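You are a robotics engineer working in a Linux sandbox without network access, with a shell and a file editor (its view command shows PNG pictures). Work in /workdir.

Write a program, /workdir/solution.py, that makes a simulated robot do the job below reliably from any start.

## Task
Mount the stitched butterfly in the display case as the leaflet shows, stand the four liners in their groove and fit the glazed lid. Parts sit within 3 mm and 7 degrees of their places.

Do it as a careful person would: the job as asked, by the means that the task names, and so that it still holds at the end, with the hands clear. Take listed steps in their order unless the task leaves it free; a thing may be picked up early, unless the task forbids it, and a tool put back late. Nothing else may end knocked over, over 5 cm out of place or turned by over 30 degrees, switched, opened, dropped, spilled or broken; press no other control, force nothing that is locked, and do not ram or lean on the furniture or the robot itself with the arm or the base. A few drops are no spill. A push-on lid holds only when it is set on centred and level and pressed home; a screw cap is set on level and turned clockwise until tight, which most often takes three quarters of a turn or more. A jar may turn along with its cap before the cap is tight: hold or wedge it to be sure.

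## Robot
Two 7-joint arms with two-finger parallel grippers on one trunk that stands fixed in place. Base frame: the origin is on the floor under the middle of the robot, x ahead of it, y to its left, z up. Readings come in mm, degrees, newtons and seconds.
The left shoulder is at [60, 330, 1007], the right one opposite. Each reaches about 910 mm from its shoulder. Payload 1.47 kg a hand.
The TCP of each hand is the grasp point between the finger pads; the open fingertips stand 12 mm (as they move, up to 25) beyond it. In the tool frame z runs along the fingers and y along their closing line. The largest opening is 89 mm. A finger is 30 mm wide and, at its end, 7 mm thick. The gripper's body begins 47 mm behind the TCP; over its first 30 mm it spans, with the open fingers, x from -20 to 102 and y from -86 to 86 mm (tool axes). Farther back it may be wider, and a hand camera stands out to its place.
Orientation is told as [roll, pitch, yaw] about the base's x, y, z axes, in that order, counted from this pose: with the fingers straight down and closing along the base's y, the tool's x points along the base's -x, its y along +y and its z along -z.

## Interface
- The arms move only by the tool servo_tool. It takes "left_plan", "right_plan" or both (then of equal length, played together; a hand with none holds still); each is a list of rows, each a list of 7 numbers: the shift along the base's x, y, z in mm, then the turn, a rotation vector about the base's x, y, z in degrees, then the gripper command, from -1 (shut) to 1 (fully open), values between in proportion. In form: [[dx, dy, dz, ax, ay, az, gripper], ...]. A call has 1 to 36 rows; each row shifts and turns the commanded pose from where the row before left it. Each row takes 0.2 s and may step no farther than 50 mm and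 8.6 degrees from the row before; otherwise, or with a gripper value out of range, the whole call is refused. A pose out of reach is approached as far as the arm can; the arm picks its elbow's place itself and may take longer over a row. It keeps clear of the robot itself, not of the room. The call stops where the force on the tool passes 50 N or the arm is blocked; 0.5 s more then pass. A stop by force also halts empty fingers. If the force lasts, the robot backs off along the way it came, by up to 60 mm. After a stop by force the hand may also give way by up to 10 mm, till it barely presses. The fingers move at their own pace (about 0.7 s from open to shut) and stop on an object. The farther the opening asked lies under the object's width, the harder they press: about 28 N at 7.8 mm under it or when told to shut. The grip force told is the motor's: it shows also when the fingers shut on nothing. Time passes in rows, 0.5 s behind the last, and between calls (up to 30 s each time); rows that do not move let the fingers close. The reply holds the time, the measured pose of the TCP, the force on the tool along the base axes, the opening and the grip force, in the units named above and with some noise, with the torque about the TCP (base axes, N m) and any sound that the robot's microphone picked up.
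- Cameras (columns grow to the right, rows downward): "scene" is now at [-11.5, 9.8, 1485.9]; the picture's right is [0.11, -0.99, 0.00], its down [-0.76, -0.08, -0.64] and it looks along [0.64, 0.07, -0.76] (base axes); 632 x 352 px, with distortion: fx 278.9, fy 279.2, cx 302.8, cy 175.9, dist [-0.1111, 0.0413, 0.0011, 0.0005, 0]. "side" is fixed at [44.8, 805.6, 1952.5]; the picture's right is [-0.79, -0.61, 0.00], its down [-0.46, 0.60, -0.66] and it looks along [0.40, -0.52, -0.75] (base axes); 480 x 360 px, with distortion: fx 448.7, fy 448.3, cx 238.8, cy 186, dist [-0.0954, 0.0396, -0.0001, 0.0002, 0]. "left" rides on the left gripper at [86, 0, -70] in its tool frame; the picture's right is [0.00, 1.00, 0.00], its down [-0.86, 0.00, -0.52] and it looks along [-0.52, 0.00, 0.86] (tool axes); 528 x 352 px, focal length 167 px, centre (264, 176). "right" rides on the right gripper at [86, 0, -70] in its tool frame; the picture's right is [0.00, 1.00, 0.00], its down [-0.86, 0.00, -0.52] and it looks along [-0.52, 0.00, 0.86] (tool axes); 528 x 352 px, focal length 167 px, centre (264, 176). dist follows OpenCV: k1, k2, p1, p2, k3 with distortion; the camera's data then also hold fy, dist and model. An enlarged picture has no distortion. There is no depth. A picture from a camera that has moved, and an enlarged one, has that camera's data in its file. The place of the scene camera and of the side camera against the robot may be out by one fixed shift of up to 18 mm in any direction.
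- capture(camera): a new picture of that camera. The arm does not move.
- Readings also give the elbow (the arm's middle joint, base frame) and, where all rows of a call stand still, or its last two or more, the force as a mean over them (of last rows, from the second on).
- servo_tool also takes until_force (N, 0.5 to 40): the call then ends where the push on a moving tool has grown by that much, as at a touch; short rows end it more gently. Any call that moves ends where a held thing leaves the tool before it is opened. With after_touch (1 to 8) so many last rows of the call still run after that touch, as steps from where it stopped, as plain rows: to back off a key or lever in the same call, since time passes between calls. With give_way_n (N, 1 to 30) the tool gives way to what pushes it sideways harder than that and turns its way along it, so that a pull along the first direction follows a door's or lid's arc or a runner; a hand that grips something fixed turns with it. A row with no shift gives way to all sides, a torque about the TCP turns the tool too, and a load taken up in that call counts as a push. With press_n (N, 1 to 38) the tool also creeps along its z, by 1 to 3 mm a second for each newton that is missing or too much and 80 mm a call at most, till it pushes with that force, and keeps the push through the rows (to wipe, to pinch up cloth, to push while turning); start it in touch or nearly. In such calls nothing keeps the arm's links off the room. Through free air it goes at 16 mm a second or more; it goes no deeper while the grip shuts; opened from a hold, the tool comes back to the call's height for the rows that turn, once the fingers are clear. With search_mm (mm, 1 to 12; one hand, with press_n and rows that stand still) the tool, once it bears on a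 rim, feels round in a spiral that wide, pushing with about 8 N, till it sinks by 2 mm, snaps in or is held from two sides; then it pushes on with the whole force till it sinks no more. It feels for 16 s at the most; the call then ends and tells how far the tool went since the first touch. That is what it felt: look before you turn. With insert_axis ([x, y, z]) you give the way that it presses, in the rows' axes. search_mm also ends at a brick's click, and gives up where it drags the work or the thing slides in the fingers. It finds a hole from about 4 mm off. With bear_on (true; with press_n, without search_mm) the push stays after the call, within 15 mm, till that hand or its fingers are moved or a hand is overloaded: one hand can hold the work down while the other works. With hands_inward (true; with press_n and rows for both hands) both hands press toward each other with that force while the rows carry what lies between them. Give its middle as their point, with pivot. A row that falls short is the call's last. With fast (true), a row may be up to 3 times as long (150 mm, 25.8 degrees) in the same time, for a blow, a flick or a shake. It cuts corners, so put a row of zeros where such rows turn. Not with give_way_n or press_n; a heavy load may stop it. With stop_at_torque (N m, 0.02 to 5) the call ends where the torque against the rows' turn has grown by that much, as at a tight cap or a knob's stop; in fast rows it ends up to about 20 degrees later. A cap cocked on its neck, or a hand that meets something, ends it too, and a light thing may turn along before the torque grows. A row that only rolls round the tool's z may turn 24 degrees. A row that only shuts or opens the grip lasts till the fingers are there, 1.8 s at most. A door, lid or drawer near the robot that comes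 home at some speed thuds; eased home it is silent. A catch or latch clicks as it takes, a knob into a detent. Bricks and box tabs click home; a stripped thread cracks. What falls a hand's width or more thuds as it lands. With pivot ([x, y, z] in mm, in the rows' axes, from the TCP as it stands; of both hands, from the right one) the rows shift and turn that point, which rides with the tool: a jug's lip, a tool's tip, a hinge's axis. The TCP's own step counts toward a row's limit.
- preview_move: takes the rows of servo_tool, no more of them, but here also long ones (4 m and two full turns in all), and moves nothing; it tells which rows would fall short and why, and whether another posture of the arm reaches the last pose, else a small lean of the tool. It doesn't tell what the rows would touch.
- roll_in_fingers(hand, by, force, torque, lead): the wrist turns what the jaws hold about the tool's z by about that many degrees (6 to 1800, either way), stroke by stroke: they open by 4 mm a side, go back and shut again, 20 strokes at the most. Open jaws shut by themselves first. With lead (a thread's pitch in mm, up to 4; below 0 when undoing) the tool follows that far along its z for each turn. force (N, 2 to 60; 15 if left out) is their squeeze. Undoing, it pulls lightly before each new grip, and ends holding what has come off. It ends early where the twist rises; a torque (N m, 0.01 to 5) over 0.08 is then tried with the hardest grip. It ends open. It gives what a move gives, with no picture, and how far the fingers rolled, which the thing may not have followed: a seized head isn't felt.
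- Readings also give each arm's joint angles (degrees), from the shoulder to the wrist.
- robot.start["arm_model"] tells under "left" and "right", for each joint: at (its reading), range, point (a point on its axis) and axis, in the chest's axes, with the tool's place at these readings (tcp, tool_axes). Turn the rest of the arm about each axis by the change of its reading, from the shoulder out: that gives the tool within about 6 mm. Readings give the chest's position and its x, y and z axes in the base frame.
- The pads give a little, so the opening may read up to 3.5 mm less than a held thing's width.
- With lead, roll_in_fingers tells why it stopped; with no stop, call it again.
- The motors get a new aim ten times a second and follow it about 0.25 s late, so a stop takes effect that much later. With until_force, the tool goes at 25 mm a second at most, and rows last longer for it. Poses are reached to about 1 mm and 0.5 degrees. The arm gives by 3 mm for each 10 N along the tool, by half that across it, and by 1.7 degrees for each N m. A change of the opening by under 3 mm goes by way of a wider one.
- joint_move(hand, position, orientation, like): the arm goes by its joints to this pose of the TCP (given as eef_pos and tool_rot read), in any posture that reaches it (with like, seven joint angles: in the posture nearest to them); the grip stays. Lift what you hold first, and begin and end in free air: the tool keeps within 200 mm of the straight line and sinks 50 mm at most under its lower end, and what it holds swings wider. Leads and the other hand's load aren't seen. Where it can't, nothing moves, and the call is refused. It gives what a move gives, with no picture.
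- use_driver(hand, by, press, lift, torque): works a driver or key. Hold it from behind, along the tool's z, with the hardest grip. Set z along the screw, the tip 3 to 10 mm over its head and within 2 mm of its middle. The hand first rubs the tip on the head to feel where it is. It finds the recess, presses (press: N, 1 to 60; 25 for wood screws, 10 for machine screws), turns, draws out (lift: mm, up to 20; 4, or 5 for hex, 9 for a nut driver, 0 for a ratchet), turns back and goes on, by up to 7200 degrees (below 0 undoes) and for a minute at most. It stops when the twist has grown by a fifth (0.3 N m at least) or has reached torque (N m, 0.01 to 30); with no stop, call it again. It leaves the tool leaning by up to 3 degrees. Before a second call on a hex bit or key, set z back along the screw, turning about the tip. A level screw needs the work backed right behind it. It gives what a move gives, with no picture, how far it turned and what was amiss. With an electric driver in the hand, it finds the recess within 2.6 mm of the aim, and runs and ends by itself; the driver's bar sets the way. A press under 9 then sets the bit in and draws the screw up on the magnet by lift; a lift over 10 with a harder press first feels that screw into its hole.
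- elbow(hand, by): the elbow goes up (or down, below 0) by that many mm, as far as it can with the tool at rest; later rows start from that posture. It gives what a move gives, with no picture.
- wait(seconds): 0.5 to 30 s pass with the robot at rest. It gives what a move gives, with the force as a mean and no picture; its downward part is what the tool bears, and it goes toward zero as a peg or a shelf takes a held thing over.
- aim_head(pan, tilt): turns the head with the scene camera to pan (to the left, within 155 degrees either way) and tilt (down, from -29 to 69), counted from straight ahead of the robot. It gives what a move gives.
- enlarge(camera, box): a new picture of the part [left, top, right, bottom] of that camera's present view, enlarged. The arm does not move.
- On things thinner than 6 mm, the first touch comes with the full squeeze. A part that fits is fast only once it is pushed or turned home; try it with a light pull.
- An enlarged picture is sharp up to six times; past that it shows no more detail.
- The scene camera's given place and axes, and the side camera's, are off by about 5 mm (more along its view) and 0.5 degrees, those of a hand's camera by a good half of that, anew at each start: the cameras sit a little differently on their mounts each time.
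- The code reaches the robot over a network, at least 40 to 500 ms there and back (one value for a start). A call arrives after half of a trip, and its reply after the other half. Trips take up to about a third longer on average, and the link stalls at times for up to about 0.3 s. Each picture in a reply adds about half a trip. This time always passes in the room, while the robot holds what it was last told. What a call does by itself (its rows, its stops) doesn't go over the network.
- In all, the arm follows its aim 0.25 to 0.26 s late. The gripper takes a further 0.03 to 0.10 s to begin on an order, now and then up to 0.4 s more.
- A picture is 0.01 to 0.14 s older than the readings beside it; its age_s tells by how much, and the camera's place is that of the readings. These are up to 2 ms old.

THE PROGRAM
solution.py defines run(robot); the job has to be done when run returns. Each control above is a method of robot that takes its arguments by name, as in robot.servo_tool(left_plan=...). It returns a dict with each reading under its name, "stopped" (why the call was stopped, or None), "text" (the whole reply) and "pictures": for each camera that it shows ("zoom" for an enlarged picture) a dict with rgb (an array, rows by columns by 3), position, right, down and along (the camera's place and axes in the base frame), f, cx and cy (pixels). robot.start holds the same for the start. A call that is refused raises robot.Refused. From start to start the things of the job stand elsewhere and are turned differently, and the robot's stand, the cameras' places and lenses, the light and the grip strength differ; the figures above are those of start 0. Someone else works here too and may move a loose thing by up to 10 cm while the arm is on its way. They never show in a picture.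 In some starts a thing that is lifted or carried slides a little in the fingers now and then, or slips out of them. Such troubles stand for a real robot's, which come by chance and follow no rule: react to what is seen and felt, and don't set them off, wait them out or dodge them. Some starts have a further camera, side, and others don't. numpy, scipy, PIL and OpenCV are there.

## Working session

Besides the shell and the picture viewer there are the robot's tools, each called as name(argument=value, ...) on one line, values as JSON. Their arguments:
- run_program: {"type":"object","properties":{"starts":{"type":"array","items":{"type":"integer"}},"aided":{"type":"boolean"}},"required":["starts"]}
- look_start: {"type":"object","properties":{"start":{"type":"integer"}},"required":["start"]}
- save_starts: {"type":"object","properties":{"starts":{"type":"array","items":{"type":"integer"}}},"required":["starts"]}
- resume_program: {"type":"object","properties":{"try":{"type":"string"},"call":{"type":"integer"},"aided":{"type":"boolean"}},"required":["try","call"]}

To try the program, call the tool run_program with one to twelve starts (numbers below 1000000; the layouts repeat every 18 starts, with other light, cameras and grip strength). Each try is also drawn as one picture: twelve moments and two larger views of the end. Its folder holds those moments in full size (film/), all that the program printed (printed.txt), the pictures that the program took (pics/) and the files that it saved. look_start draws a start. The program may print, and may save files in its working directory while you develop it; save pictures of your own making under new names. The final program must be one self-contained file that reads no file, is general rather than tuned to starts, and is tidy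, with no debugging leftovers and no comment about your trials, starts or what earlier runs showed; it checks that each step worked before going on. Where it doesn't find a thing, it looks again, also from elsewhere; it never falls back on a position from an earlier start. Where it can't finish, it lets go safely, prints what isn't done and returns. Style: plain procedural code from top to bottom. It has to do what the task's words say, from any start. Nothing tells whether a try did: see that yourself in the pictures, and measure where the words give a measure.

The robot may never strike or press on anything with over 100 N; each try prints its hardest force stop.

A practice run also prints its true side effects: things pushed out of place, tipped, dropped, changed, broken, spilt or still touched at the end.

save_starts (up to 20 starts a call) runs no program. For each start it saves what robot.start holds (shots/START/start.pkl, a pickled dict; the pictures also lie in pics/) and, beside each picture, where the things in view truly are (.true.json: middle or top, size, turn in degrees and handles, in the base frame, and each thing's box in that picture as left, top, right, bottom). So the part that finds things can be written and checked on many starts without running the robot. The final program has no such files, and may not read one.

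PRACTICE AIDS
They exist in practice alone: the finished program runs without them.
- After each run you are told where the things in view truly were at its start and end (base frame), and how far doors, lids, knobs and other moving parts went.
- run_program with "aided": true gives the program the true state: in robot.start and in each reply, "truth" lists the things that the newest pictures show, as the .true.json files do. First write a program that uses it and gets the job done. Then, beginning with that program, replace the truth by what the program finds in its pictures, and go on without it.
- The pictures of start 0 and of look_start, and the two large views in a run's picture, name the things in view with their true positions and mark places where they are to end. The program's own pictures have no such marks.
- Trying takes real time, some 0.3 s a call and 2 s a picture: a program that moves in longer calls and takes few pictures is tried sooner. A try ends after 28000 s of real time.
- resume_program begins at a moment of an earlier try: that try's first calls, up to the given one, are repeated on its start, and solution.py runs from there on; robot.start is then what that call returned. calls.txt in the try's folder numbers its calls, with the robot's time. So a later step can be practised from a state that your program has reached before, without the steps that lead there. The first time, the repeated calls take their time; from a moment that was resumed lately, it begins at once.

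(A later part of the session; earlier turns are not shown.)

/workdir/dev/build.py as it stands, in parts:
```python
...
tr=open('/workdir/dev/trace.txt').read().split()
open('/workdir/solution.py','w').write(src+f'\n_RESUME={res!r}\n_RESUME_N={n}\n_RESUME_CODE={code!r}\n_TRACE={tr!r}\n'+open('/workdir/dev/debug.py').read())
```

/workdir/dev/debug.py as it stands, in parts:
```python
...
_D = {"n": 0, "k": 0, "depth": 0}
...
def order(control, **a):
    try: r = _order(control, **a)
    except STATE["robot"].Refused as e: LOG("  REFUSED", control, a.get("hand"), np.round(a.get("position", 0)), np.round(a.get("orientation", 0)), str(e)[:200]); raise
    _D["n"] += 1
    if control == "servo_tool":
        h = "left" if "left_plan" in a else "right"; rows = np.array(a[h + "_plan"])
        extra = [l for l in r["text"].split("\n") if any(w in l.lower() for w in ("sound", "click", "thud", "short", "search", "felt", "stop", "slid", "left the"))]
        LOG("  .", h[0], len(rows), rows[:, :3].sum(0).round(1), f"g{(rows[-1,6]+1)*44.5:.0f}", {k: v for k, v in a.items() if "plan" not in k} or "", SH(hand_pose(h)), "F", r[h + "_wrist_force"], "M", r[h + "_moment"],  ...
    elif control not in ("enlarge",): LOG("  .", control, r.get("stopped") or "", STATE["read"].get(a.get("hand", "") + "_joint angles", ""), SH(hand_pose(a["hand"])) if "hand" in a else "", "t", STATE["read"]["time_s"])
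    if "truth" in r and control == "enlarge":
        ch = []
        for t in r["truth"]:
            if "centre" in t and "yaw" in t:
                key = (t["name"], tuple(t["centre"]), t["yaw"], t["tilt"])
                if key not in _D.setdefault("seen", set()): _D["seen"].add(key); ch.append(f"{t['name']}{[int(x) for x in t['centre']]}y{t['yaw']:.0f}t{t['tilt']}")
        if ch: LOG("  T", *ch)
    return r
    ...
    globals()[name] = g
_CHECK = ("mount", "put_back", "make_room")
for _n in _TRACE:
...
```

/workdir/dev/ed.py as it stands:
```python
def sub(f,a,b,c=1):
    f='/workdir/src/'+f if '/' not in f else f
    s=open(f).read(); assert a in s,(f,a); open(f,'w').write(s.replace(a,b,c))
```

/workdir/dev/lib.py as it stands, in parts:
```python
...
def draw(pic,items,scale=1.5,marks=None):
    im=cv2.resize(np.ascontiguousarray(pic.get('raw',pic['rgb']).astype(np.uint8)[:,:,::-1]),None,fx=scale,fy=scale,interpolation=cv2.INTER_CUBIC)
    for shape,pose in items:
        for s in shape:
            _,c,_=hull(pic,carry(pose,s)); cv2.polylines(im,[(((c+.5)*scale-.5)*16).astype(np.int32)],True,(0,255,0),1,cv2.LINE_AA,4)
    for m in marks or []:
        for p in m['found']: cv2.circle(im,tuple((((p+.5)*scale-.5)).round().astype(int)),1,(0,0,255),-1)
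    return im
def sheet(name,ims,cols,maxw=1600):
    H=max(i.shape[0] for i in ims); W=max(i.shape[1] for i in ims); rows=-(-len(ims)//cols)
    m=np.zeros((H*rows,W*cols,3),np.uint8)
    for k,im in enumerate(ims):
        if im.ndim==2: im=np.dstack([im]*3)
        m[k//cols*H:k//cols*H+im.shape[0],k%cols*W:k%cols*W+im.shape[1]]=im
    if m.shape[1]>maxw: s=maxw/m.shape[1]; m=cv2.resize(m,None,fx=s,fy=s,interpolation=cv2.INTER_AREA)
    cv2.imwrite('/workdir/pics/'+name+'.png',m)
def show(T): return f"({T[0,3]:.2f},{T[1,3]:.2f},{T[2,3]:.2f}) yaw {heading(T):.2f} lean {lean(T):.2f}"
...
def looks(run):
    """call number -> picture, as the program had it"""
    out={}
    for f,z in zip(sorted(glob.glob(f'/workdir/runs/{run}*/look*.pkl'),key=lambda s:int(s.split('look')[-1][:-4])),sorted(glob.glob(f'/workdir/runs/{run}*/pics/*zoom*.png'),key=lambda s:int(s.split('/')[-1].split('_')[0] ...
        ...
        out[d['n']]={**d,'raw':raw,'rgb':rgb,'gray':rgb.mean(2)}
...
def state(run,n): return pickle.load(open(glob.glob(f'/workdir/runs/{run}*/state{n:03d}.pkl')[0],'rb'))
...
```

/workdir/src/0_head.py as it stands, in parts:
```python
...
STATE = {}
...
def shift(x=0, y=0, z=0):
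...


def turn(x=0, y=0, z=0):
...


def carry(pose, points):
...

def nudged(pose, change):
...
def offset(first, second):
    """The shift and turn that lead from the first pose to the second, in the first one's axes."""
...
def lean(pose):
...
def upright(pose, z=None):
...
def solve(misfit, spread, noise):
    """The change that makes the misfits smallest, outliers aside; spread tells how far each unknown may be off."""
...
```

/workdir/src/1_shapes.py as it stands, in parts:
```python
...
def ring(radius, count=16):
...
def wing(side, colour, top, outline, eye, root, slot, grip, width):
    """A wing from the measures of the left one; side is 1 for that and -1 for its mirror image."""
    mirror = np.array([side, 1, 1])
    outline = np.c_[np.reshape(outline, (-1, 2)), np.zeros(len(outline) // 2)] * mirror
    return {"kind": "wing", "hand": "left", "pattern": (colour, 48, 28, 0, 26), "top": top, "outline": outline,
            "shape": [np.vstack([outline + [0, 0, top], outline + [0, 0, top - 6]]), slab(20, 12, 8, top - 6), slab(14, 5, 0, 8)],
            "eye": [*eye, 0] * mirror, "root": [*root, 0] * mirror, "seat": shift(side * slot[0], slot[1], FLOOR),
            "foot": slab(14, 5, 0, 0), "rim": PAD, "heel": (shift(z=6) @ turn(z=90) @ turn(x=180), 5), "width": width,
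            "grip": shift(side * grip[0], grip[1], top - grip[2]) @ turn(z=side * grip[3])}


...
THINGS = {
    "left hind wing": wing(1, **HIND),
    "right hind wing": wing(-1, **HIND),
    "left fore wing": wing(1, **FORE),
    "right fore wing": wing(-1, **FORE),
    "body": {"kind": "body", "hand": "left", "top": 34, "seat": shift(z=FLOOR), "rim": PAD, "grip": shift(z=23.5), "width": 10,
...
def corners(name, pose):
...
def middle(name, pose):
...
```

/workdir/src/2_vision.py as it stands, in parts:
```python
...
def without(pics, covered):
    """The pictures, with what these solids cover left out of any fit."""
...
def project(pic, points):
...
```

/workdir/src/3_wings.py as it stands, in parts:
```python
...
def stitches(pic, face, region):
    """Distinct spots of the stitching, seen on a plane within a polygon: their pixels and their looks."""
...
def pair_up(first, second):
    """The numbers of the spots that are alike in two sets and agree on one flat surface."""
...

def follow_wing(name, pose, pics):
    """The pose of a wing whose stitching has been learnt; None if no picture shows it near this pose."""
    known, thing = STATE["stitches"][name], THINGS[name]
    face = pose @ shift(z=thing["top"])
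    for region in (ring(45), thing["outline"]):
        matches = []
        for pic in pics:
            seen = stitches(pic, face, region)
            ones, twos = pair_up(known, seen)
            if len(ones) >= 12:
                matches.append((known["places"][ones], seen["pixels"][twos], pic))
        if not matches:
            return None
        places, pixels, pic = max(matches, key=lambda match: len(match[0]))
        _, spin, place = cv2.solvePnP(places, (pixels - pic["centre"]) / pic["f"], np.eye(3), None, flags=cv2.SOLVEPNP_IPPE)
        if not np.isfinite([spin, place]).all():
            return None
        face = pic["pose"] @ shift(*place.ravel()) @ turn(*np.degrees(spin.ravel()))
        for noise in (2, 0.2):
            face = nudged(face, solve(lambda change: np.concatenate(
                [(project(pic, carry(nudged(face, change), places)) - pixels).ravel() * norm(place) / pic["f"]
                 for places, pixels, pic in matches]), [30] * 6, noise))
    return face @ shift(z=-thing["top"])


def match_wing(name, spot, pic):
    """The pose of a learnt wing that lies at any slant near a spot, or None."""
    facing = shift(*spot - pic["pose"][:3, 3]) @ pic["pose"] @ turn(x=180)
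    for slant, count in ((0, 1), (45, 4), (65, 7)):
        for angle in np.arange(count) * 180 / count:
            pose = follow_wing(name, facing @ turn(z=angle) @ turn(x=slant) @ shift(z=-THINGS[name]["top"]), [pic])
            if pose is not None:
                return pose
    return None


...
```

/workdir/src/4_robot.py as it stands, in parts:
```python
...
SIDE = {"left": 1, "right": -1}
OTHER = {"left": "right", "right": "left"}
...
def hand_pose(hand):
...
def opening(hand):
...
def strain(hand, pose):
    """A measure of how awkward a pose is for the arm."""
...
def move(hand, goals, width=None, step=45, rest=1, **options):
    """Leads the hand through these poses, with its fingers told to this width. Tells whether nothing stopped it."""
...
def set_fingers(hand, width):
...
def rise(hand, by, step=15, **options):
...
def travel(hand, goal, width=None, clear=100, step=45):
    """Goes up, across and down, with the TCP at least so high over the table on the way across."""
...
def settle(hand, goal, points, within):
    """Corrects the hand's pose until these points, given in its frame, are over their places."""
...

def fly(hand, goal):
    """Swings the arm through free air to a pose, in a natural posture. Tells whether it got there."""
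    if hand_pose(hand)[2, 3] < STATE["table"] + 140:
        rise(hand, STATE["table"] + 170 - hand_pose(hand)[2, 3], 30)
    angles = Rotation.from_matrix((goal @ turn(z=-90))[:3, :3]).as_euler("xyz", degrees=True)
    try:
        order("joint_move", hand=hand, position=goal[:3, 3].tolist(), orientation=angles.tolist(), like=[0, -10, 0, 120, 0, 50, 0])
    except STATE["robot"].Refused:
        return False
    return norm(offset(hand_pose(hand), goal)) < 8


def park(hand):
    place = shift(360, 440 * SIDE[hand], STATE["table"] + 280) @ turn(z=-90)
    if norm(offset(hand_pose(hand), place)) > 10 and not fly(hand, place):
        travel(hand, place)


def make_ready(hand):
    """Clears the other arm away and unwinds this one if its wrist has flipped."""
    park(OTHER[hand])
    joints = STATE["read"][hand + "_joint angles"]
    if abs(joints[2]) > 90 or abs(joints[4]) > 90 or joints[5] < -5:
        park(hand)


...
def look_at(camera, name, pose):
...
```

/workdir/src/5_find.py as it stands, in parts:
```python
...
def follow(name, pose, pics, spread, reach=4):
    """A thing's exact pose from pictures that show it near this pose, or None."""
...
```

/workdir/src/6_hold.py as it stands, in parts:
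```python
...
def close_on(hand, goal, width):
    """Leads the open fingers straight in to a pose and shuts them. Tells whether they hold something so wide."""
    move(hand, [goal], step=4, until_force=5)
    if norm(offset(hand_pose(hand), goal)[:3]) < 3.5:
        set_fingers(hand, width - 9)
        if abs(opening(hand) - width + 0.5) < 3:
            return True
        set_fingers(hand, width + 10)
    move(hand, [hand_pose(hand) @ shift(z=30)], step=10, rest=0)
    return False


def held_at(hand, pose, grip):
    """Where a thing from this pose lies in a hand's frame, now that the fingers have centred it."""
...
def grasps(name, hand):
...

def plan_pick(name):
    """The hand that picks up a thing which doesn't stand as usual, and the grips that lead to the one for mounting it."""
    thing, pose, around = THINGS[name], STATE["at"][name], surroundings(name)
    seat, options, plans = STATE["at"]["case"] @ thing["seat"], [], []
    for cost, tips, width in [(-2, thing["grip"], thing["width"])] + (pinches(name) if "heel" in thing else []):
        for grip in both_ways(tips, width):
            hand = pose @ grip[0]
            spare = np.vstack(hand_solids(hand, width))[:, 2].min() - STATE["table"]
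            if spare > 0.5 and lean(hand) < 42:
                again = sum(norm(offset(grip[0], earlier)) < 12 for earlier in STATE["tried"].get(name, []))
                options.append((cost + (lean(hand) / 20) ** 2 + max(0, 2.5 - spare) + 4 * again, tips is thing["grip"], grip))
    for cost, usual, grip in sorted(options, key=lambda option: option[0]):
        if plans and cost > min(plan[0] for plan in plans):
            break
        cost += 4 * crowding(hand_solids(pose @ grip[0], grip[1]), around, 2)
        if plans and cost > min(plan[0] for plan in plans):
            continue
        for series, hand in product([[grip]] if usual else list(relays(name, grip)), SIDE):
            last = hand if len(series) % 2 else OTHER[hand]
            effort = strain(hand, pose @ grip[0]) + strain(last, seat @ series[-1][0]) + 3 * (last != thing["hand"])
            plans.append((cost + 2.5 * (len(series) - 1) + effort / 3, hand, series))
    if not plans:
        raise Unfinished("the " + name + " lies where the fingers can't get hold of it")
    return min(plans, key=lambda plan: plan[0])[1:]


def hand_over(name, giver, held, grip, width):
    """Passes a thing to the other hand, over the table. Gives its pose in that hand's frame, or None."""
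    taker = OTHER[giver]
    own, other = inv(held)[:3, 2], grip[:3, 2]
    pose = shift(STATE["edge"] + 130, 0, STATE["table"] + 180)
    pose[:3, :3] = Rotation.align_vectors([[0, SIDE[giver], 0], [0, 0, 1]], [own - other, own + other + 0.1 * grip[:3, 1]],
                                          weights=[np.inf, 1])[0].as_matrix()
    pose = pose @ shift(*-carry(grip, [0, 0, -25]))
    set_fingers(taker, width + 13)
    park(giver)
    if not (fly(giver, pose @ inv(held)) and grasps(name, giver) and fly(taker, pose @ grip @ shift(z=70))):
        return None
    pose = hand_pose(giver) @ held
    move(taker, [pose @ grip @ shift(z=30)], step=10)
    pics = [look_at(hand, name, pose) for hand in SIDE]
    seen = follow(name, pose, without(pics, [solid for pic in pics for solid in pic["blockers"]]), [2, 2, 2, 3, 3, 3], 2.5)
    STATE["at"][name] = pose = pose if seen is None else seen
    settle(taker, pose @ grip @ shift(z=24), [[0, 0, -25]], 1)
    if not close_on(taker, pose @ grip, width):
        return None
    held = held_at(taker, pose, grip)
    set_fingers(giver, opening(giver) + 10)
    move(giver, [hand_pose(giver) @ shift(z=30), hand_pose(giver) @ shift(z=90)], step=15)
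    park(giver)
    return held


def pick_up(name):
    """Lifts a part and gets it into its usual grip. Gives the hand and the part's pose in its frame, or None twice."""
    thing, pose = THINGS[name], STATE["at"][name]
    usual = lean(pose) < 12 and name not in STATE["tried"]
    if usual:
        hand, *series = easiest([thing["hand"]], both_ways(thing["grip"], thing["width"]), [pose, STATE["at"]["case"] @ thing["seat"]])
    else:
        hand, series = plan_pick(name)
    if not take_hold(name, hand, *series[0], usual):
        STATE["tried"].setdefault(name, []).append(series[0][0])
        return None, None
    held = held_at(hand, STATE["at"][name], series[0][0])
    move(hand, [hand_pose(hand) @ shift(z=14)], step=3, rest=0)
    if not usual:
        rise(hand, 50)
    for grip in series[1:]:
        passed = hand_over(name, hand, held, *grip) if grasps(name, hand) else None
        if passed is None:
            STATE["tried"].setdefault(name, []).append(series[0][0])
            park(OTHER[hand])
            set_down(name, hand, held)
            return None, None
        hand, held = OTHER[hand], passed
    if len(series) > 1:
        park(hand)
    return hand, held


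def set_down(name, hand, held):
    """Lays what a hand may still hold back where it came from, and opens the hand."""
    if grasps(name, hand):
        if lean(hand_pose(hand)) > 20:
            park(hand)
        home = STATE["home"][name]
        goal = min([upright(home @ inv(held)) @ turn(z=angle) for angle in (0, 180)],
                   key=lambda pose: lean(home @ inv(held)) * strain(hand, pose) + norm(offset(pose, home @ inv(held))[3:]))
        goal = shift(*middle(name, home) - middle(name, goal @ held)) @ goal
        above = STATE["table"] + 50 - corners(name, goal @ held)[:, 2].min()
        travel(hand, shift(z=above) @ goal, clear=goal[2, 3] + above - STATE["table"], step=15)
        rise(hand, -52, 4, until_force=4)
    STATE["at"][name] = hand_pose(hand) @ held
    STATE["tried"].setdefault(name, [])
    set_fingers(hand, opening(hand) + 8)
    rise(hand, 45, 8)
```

View /workdir/pics/a.png

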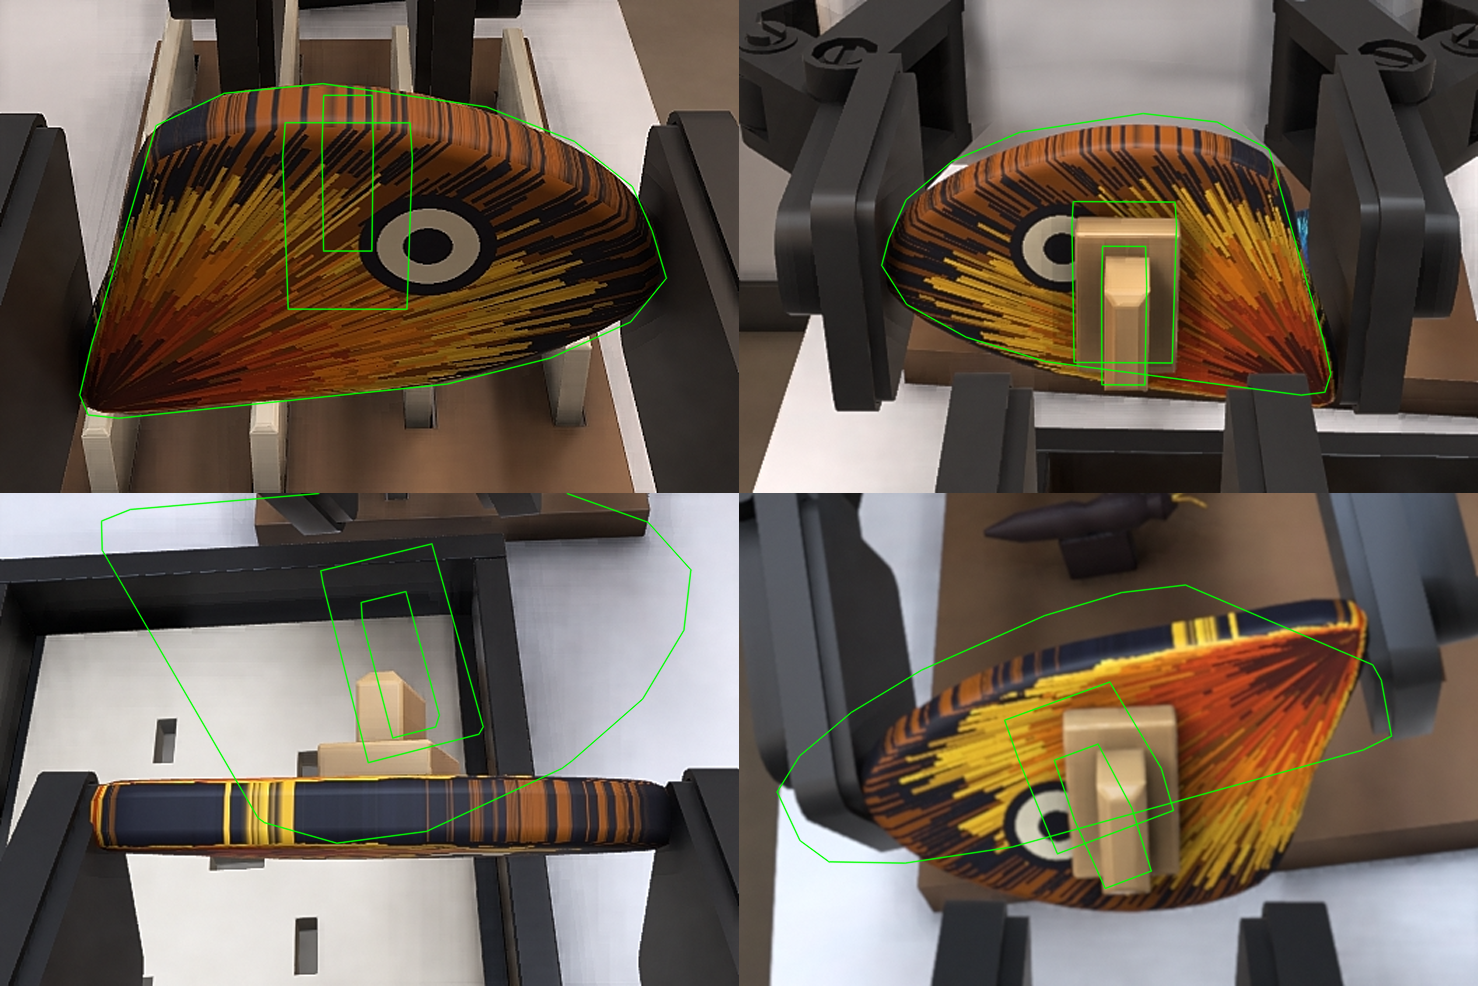

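```bash
cd /workdir/dev; export PYTHONPATH=/workdir/dev; python3 - <<'EOF'
from ed import sub
sub('3_wings.py','''    """The pose of a wing whose stitching has been learnt; None if no picture shows it near this pose."""''','''    """The pose of a wing whose stitching, the same on both faces, has been learnt; None if no picture shows it near this pose."""''')
sub('3_wings.py','''            seen = stitches(pic, face, region)
            ones, twos = pair_up(known, seen)
            if len(ones) >= 12:
                matches.append((known["places"][ones], seen["pixels"][twos], pic))''','''            side = shift(z=-6 if carry(inv(face), pic["pose"][:3, 3])[2] < 0 else 0)
            seen = stitches(pic, face @ side, region)
            ones, twos = pair_up(known, seen)
            if len(ones) >= 12:
                matches.append((carry(side, known["places"][ones]), seen["pixels"][twos], pic))''')
sub('3_wings.py','''    for slant, count in ((0, 1), (45, 4), (65, 7)):''','''    for slant, count in ((0, 1), (45, 4), (180, 1), (135, 4), (65, 7)):''')
sub('1_shapes.py','"heel": (shift(z=6) @ turn(z=90) @ turn(x=180), 5)','"heel": (shift(z=min(top - 7, 16)) @ turn(z=90) @ turn(x=180), 12)')
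sub('4_robot.py','''def fly(hand, goal):
    """Swings the arm through free air to a pose, in a natural posture. Tells whether it got there."""
    if hand_pose(hand)[2, 3] < STATE["table"] + 140:
        rise(hand, STATE["table"] + 170 - hand_pose(hand)[2, 3], 30)
    angles = Rotation.from_matrix((goal @ turn(z=-90))[:3, :3]).as_euler("xyz", degrees=True)
    try:
        order("joint_move", hand=hand, position=goal[:3, 3].tolist(), orientation=angles.tolist(), like=[0, -10, 0, 120, 0, 50, 0])
    except STATE["robot"].Refused:
        return False
    return norm(offset(hand_pose(hand), goal)) < 8


def park(hand):
    place = shift(360, 440 * SIDE[hand], STATE["table"] + 280) @ turn(z=-90)
    if norm(offset(hand_pose(hand), place)) > 10 and not fly(hand, place):
        travel(hand, place)


def make_ready(hand):
    """Clears the other arm away and unwinds this one if its wrist has flipped."""
    park(OTHER[hand])
    joints = STATE["read"][hand + "_joint angles"]
    if abs(joints[2]) > 90 or abs(joints[4]) > 90 or joints[5] < -5:
        park(hand)
''','''def contorted(hand):
    joints = STATE["read"][hand + "_joint angles"]
    return abs(joints[2]) > 90 or abs(joints[4]) > 90 or joints[5] < -5


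def park(hand):
    """Takes the arm to its side, in its natural posture."""
    place = shift(360, 440 * SIDE[hand], STATE["table"] + 280) @ turn(z=-90)
    if hand_pose(hand)[2, 3] < STATE["table"] + 140:
        rise(hand, STATE["table"] + 170 - hand_pose(hand)[2, 3], 30)
    for _ in range(2):
        if norm(offset(hand_pose(hand), place)) > 10 or contorted(hand):
            try:
                order("joint_move", hand=hand, position=place[:3, 3].tolist(), orientation=[0, 0, 180], like=[0, -10, 0, 120, 0, 50, 0])
            except STATE["robot"].Refused:
                travel(hand, place)


def make_ready(hand):
    park(OTHER[hand])
    if contorted(hand):
        park(hand)
''')
s=open('/workdir/src/6_hold.py').read()
a=s.index('def hand_over'); b=s.index('def pick_up')
s=s[:a]+'''def hand_over(name, giver, own, grip, width):
    """Passes a thing that one hand holds at the pose own to the other hand. Gives its pose in that hand's frame, or None."""
    taker = OTHER[giver]
    pose = meeting(giver, own, grip)[1]
    if contorted(giver) and lean(hand_pose(giver)) < 45:
        park(giver)
    travel(giver, pose @ own, clear=150, step=25)
    pose = hand_pose(giver) @ inv(own)
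    if not grasps(name, giver) or not travel(taker, pose @ grip @ shift(z=80), width + 13):
        return None
    for _ in range(3):
        move(taker, [pose @ grip @ shift(z=30)], width + 13, step=12)
        pics = [look_at(hand, name, pose) for hand in SIDE]
        seen = follow(name, pose, without(pics, [solid for pic in pics for solid in pic["blockers"]]), [2, 2, 2, 3, 3, 3], 2.5)
        STATE["at"][name] = pose = pose if seen is None else seen
        settle(taker, pose @ grip @ shift(z=24), [[0, 0, -25]], 1)
        if close_on(taker, pose @ grip, width):
            held = held_at(taker, pose, grip)
            set_fingers(giver, opening(giver) + 10)
            move(giver, [hand_pose(giver) @ shift(z=30), hand_pose(giver) @ shift(z=100)], step=15)
            return held
        if not grasps(name, giver):
            break
    move(taker, [hand_pose(taker) @ shift(z=70)], step=15)
    return None


'''+s[b:]
s=s.replace('''def plan_pick''','''def meeting(giver, own, other):
    """Where a thing is handed over between these two poses of the hands in its frame: how awkward that is, and its pose."""
    level, options = np.eye(4), []
    level[:3, :3] = Rotation.align_vectors([0, SIDE[giver], 0], own[:3, 2] - other[:3, 2])[0].as_matrix()
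    for spin in range(0, 360, 10):
        pose = shift(STATE["edge"] + 115, 0, STATE["table"] + 180) @ turn(y=spin) @ level @ shift(*-carry(other, [0, 0, -25]))
        options.append((sum(2 * abs(hand[0, 2]) + hand[0, 2] + 8 * max(0, -hand[2, 2]) + (1 - hand[0, 1]) ** 2
                            for hand in (pose @ own, pose @ other)), pose))
    return min(options, key=lambda option: option[0])


def plan_pick''')
s=s.replace('''            plans.append((cost + 2.5 * (len(series) - 1) + effort / 3, hand, series))''','''            passing = sum(2 + meeting(giver, one[0], two[0])[0] for giver, one, two in zip((hand, OTHER[hand]), series, series[1:]))
            plans.append((cost + passing + effort / 3, hand, series))''')
s=s.replace('hand_over(name, hand, held, *grip)','hand_over(name, hand, inv(held), *grip)')
s=s.replace('''    if len(series) > 1:
        park(hand)
''','''    if len(series) > 1:
        park(OTHER[hand])
        travel(hand, upright(hand_pose(hand)), step=25)
        make_ready(hand)
''')
s=s.replace('''    move(hand, [goal], step=4, until_force=5)
    if norm''','''    if move(hand, [goal], step=4, until_force=5) and norm(offset(hand_pose(hand), goal)[:3]) > 1.3:
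        move(hand, [goal], step=2, until_force=4)
    if norm''')
a=s.index('def set_down')
s=s[:a]+'''def set_down(name, hand, held):
    """Lays what a hand may still hold back where it came from, and opens the hand."""
    if grasps(name, hand):
        travel(hand, upright(hand_pose(hand)), step=25)
        home = STATE["home"][name]
        goal = home @ inv(held)
        if lean(goal) > 40 or strain(hand, goal) > 25:
            goal = upright(hand_pose(hand))
            goal = shift(*middle(name, home) - middle(name, goal @ held)) @ goal
        goal = shift(z=STATE["table"] + 50 - corners(name, goal @ held)[:, 2].min()) @ goal
        travel(hand, goal, clear=goal[2, 3] - STATE["table"], step=20)
        rise(hand, -52, 4, until_force=4)
    STATE["at"][name] = hand_pose(hand) @ held
    STATE["tried"].setdefault(name, [])
    set_fingers(hand, opening(hand) + 8)
    move(hand, [hand_pose(hand) @ shift(z=45)], step=8, rest=0)
'''
open('/workdir/src/6_hold.py','w').write(s)
s=open('debug.py').read()
s=s.replace('_CHECK = ("mount", "put_back", "make_room")','_CHECK = ("mount", "put_back", "make_room", "pick_up", "find_part", "find_loose_liner", "find_loose_lid")')
s=s.replace('''    _D["n"] += 1
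    if control''','''    _D["n"] += 1
    if r.get("time_s", 0) > _D.get("cap", 1e9): raise RuntimeError("time cap")
    if control''')
open('debug.py','w').write(s)
EOF
cat > v4.py <<'EOF'
from lib import *
L=looks('020_start28'); STATE.update(state('020_start28',116)); name='right hind wing'
T=L[157]['hand']@shift(-1.5,3.2,-29.3)@turn(z=90)
for ks in ([157],[158],[157,158]):
    P=follow_wing(name,T,[L[k] for k in ks]); print(ks,offset(T,P),middle(name,P))
for run,n,name,ks,spot in (('020_start29',98,'left hind wing',range(160,169),[604.6,136.7,762]),('020_start18',127,'right hind wing',range(190,198),[555.6,182.1,762]),('020_start22',98,'left hind wing',range(270,279),[494.7,122.8,762])):
    L=looks(run); STATE.update(state(run,[int(f[-7:-4]) for f in sorted(glob.glob(f'/workdir/runs/{run}/state*.pkl'))][1])); pics=[L[k] for k in ks if k in L]
    for p in pics:
        P=match_wing(name,np.array(spot),p); print(run,p['n'],P is not None and (show(P),middle(name,P),middle(name,follow_wing(name,P,pics))))
L=looks('020_start28'); sheet('a',[draw(L[k],[],1) for k in (618,620,622,633)],2)
EOF
python3 v4.py
```

```text
Traceback (most recent call last):
  File "/workdir/dev/v4.py", line 1, in <module>
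    from lib import *
  File "/workdir/dev/lib.py", line 2, in <module>
    for _f in sorted(glob.glob('/workdir/src/[0-9]_*.py')): exec(compile(open(_f).read(),_f,'exec'))
                                                            ~~~~^^^^^^^^^^^^^^^^^^^^^^^^^^^^^^^^^^^^
  File "/workdir/src/0_head.py", line 9, in <module>
    import cv2
ModuleNotFoundError: No module named 'cv2'
```

View /workdir/pics/a.png

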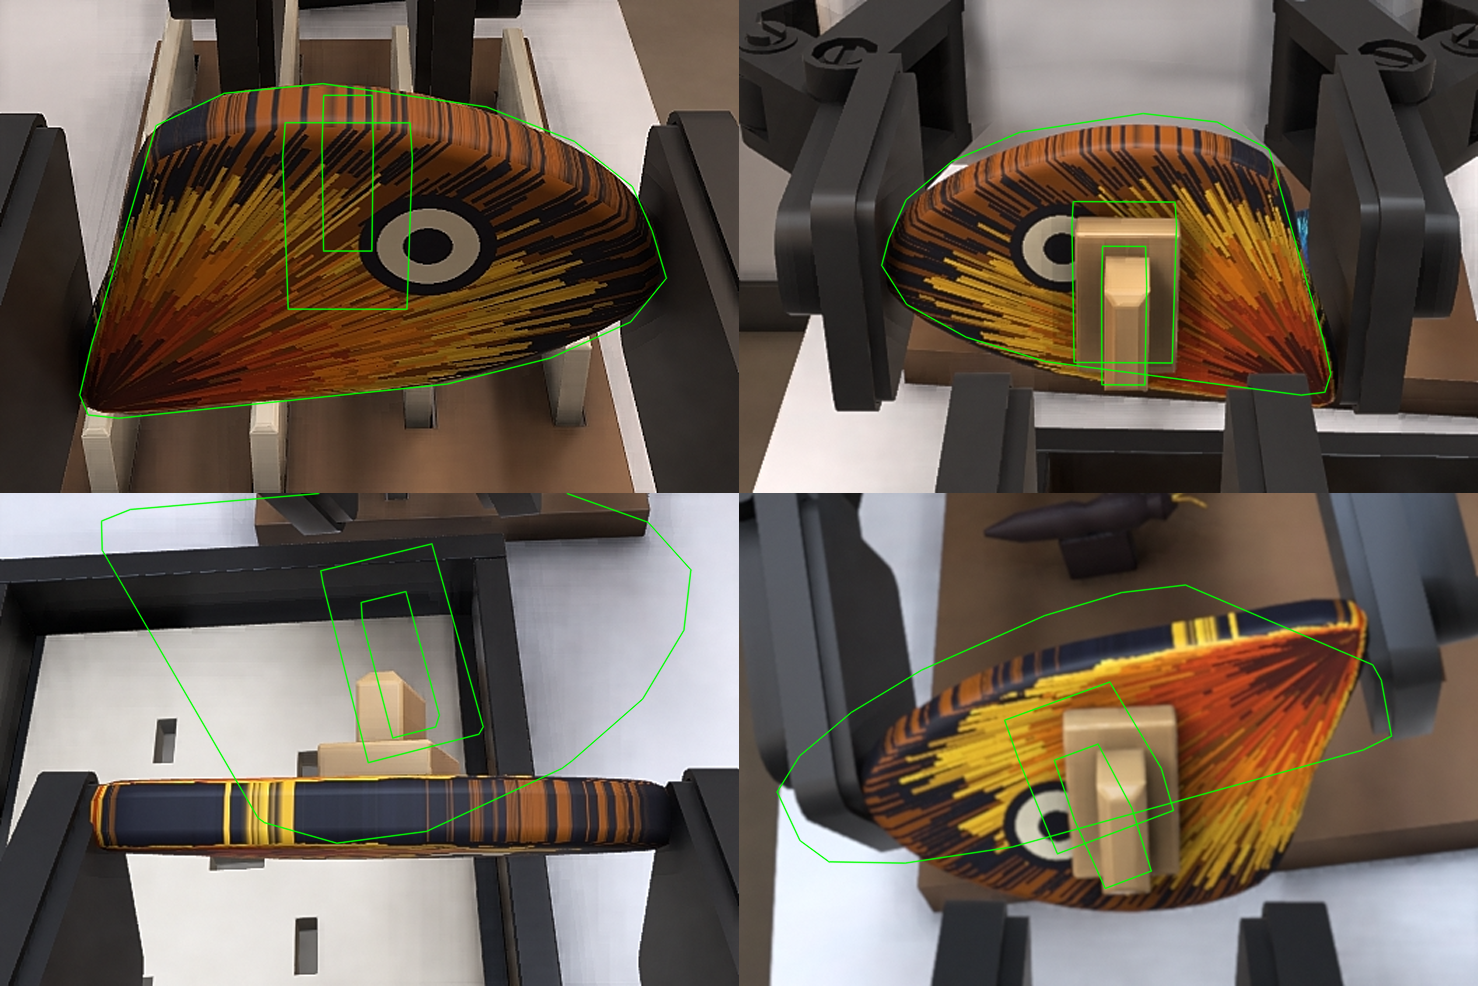

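```bash
cd /workdir/dev; python3 v4.py 2>&1 | tail -22
```

```text
[157] [-0.68  0.24 -0.22 -0.61  0.01  0.16] [503.38   3.33 918.29]
[158] [ 11.4   -1.17   6.46  -9.16 -67.52  -0.29] [503.1    4.02 921.63]
[157, 158] [-1.5   0.34 -0.92 -0.53  0.24  0.06] [503.46   2.63 917.49]
020_start29 161 ('(600.34,141.24,774.82) yaw -21.50 lean 179.78', array([601.  , 142.59, 765.32]), array([600.14, 141.95, 764.51]))
020_start29 164 ('(600.13,140.02,774.76) yaw 62.08 lean 179.85', array([600.78, 141.31, 765.26]), array([600.14, 141.97, 764.52]))
020_start29 167 ('(599.36,140.13,774.95) yaw -7.62 lean 179.94', array([600.  , 141.43, 765.44]), array([600.14, 141.97, 764.52]))
Traceback (most recent call last):
  File "/workdir/dev/v4.py", line 9, in <module>
    P=match_wing(name,np.array(spot),p); print(run,p['n'],P is not None and (show(P),middle(name,P),middle(name,follow_wing(name,P,pics))))
                                                                                                    ~~~~~~^^^^^^^^^^^^^^^^^^^^^^^^^^^^^^^
  File "/workdir/src/1_shapes.py", line 93, in middle
    return carry(pose, (points.min(0) + points.max(0)) / 2)
  File "/workdir/src/0_head.py", line 35, in carry
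    return np.asarray(points, float) @ pose[:3, :3].T + pose[:3, 3]
                                       ~~~~^^^^^^^^
TypeError: 'NoneType' object is not subscriptable
```

```bash
cd /workdir/dev; python3 - <<'EOF'
s=open('/workdir/src/3_wings.py').read()
a=s.index('def follow_wing'); b=s.index('def match_wing')
s=s[:a]+'''def match_misfit(matches, face):
    return np.concatenate([(project(pic, carry(face @ side, places)) - pixels).ravel() * norm(face[:3, 3] - pic["pose"][:3, 3]) / pic["f"]
                           for places, pixels, side, pic in matches])


def follow_wing(name, pose, pics):
    """The pose of a wing whose stitching, the same on both faces, has been learnt; None if no picture shows it near this pose."""
    known, thing = STATE["stitches"][name], THINGS[name]
    face = pose @ shift(z=thing["top"])
    for region in (ring(45), thing["outline"]):
        matches = []
        for pic in pics:
            side = shift(z=-6 if carry(inv(face), pic["pose"][:3, 3])[2] < 0 else 0)
            seen = stitches(pic, face @ side, region)
            ones, twos = pair_up(known, seen)
            if len(ones) >= 12:
                matches.append((known["places"][ones], seen["pixels"][twos], side, pic))
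        if not matches:
            return None
        places, pixels, side, pic = max(matches, key=lambda match: len(match[0]))
        _, spins, shifts, _ = cv2.solvePnPGeneric(places, (pixels - pic["centre"]) / pic["f"], np.eye(3), None, flags=cv2.SOLVEPNP_IPPE)
        faces = [face] + [pic["pose"] @ shift(*place.ravel()) @ turn(*np.degrees(spin.ravel())) @ inv(side)
                          for spin, place in zip(spins, shifts) if np.isfinite([spin, place]).all()]
        for noise in (5, 0.2):
            faces = [nudged(face, solve(lambda change: match_misfit(matches, nudged(face, change)), [30] * 6, noise)) for face in faces]
        face = min(faces, key=lambda face: np.abs(match_misfit(matches, face)).mean())
    return face @ shift(z=-thing["top"])


'''+s[b:]
open('/workdir/src/3_wings.py','w').write(s)
EOF
sed -i 's/(show(P),middle(name,P),middle(name,follow_wing(name,P,pics)))/(show(P),middle(name,P),(lambda Q:Q is not None and middle(name,Q))(follow_wing(name,P,pics)))/' v4.py; python3 v4.py 2>&1 | tail -22
```

```text
[157] [-0.71  0.24 -0.25 -0.6   0.03  0.14] [503.39   3.3  918.25]
[158] [-0.36  0.27 -2.53 -0.89  0.03 -0.23] [503.46   1.02 918.6 ]
[157, 158] [-1.47  0.35 -0.93 -0.49  0.11  0.06] [503.47   2.62 917.51]
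020_start29 161 ('(600.34,141.26,774.83) yaw -22.19 lean 179.79', array([601.  , 142.61, 765.34]), array([600.15, 141.97, 764.52]))
020_start29 164 ('(600.07,140.01,774.68) yaw 29.71 lean 179.86', array([600.72, 141.3 , 765.17]), array([600.14, 141.97, 764.51]))
020_start29 167 ('(599.36,140.10,774.98) yaw -4.69 lean 179.93', array([600.  , 141.41, 765.48]), array([600.14, 141.96, 764.5 ]))
020_start18 191 ('(554.26,174.44,769.99) yaw -8.19 lean 147.64', array([555.84, 180.56, 762.75]), array([554.2 , 180.98, 764.01]))
020_start18 194 ('(552.93,174.23,770.09) yaw -9.27 lean 147.57', array([554.54, 180.36, 762.86]), array([554.19, 180.98, 763.98]))
020_start18 196 ('(552.58,175.23,770.64) yaw -9.54 lean 147.75', array([554.21, 181.33, 763.38]), array([554.28, 181.01, 763.98]))
020_start22 271 ('(494.16,127.74,774.70) yaw 37.34 lean 179.65', array([495.26, 128.77, 765.2 ]), array([494.41, 128.58, 764.99]))
020_start22 274 ('(493.04,126.53,774.18) yaw -132.96 lean 179.89', array([494.15, 127.51, 764.68]), array([494.41, 128.58, 764.99]))
020_start22 276 ('(492.02,127.58,774.60) yaw 15.44 lean 179.74', array([493.1 , 128.51, 765.1 ]), array([494.4 , 128.59, 764.98]))
```

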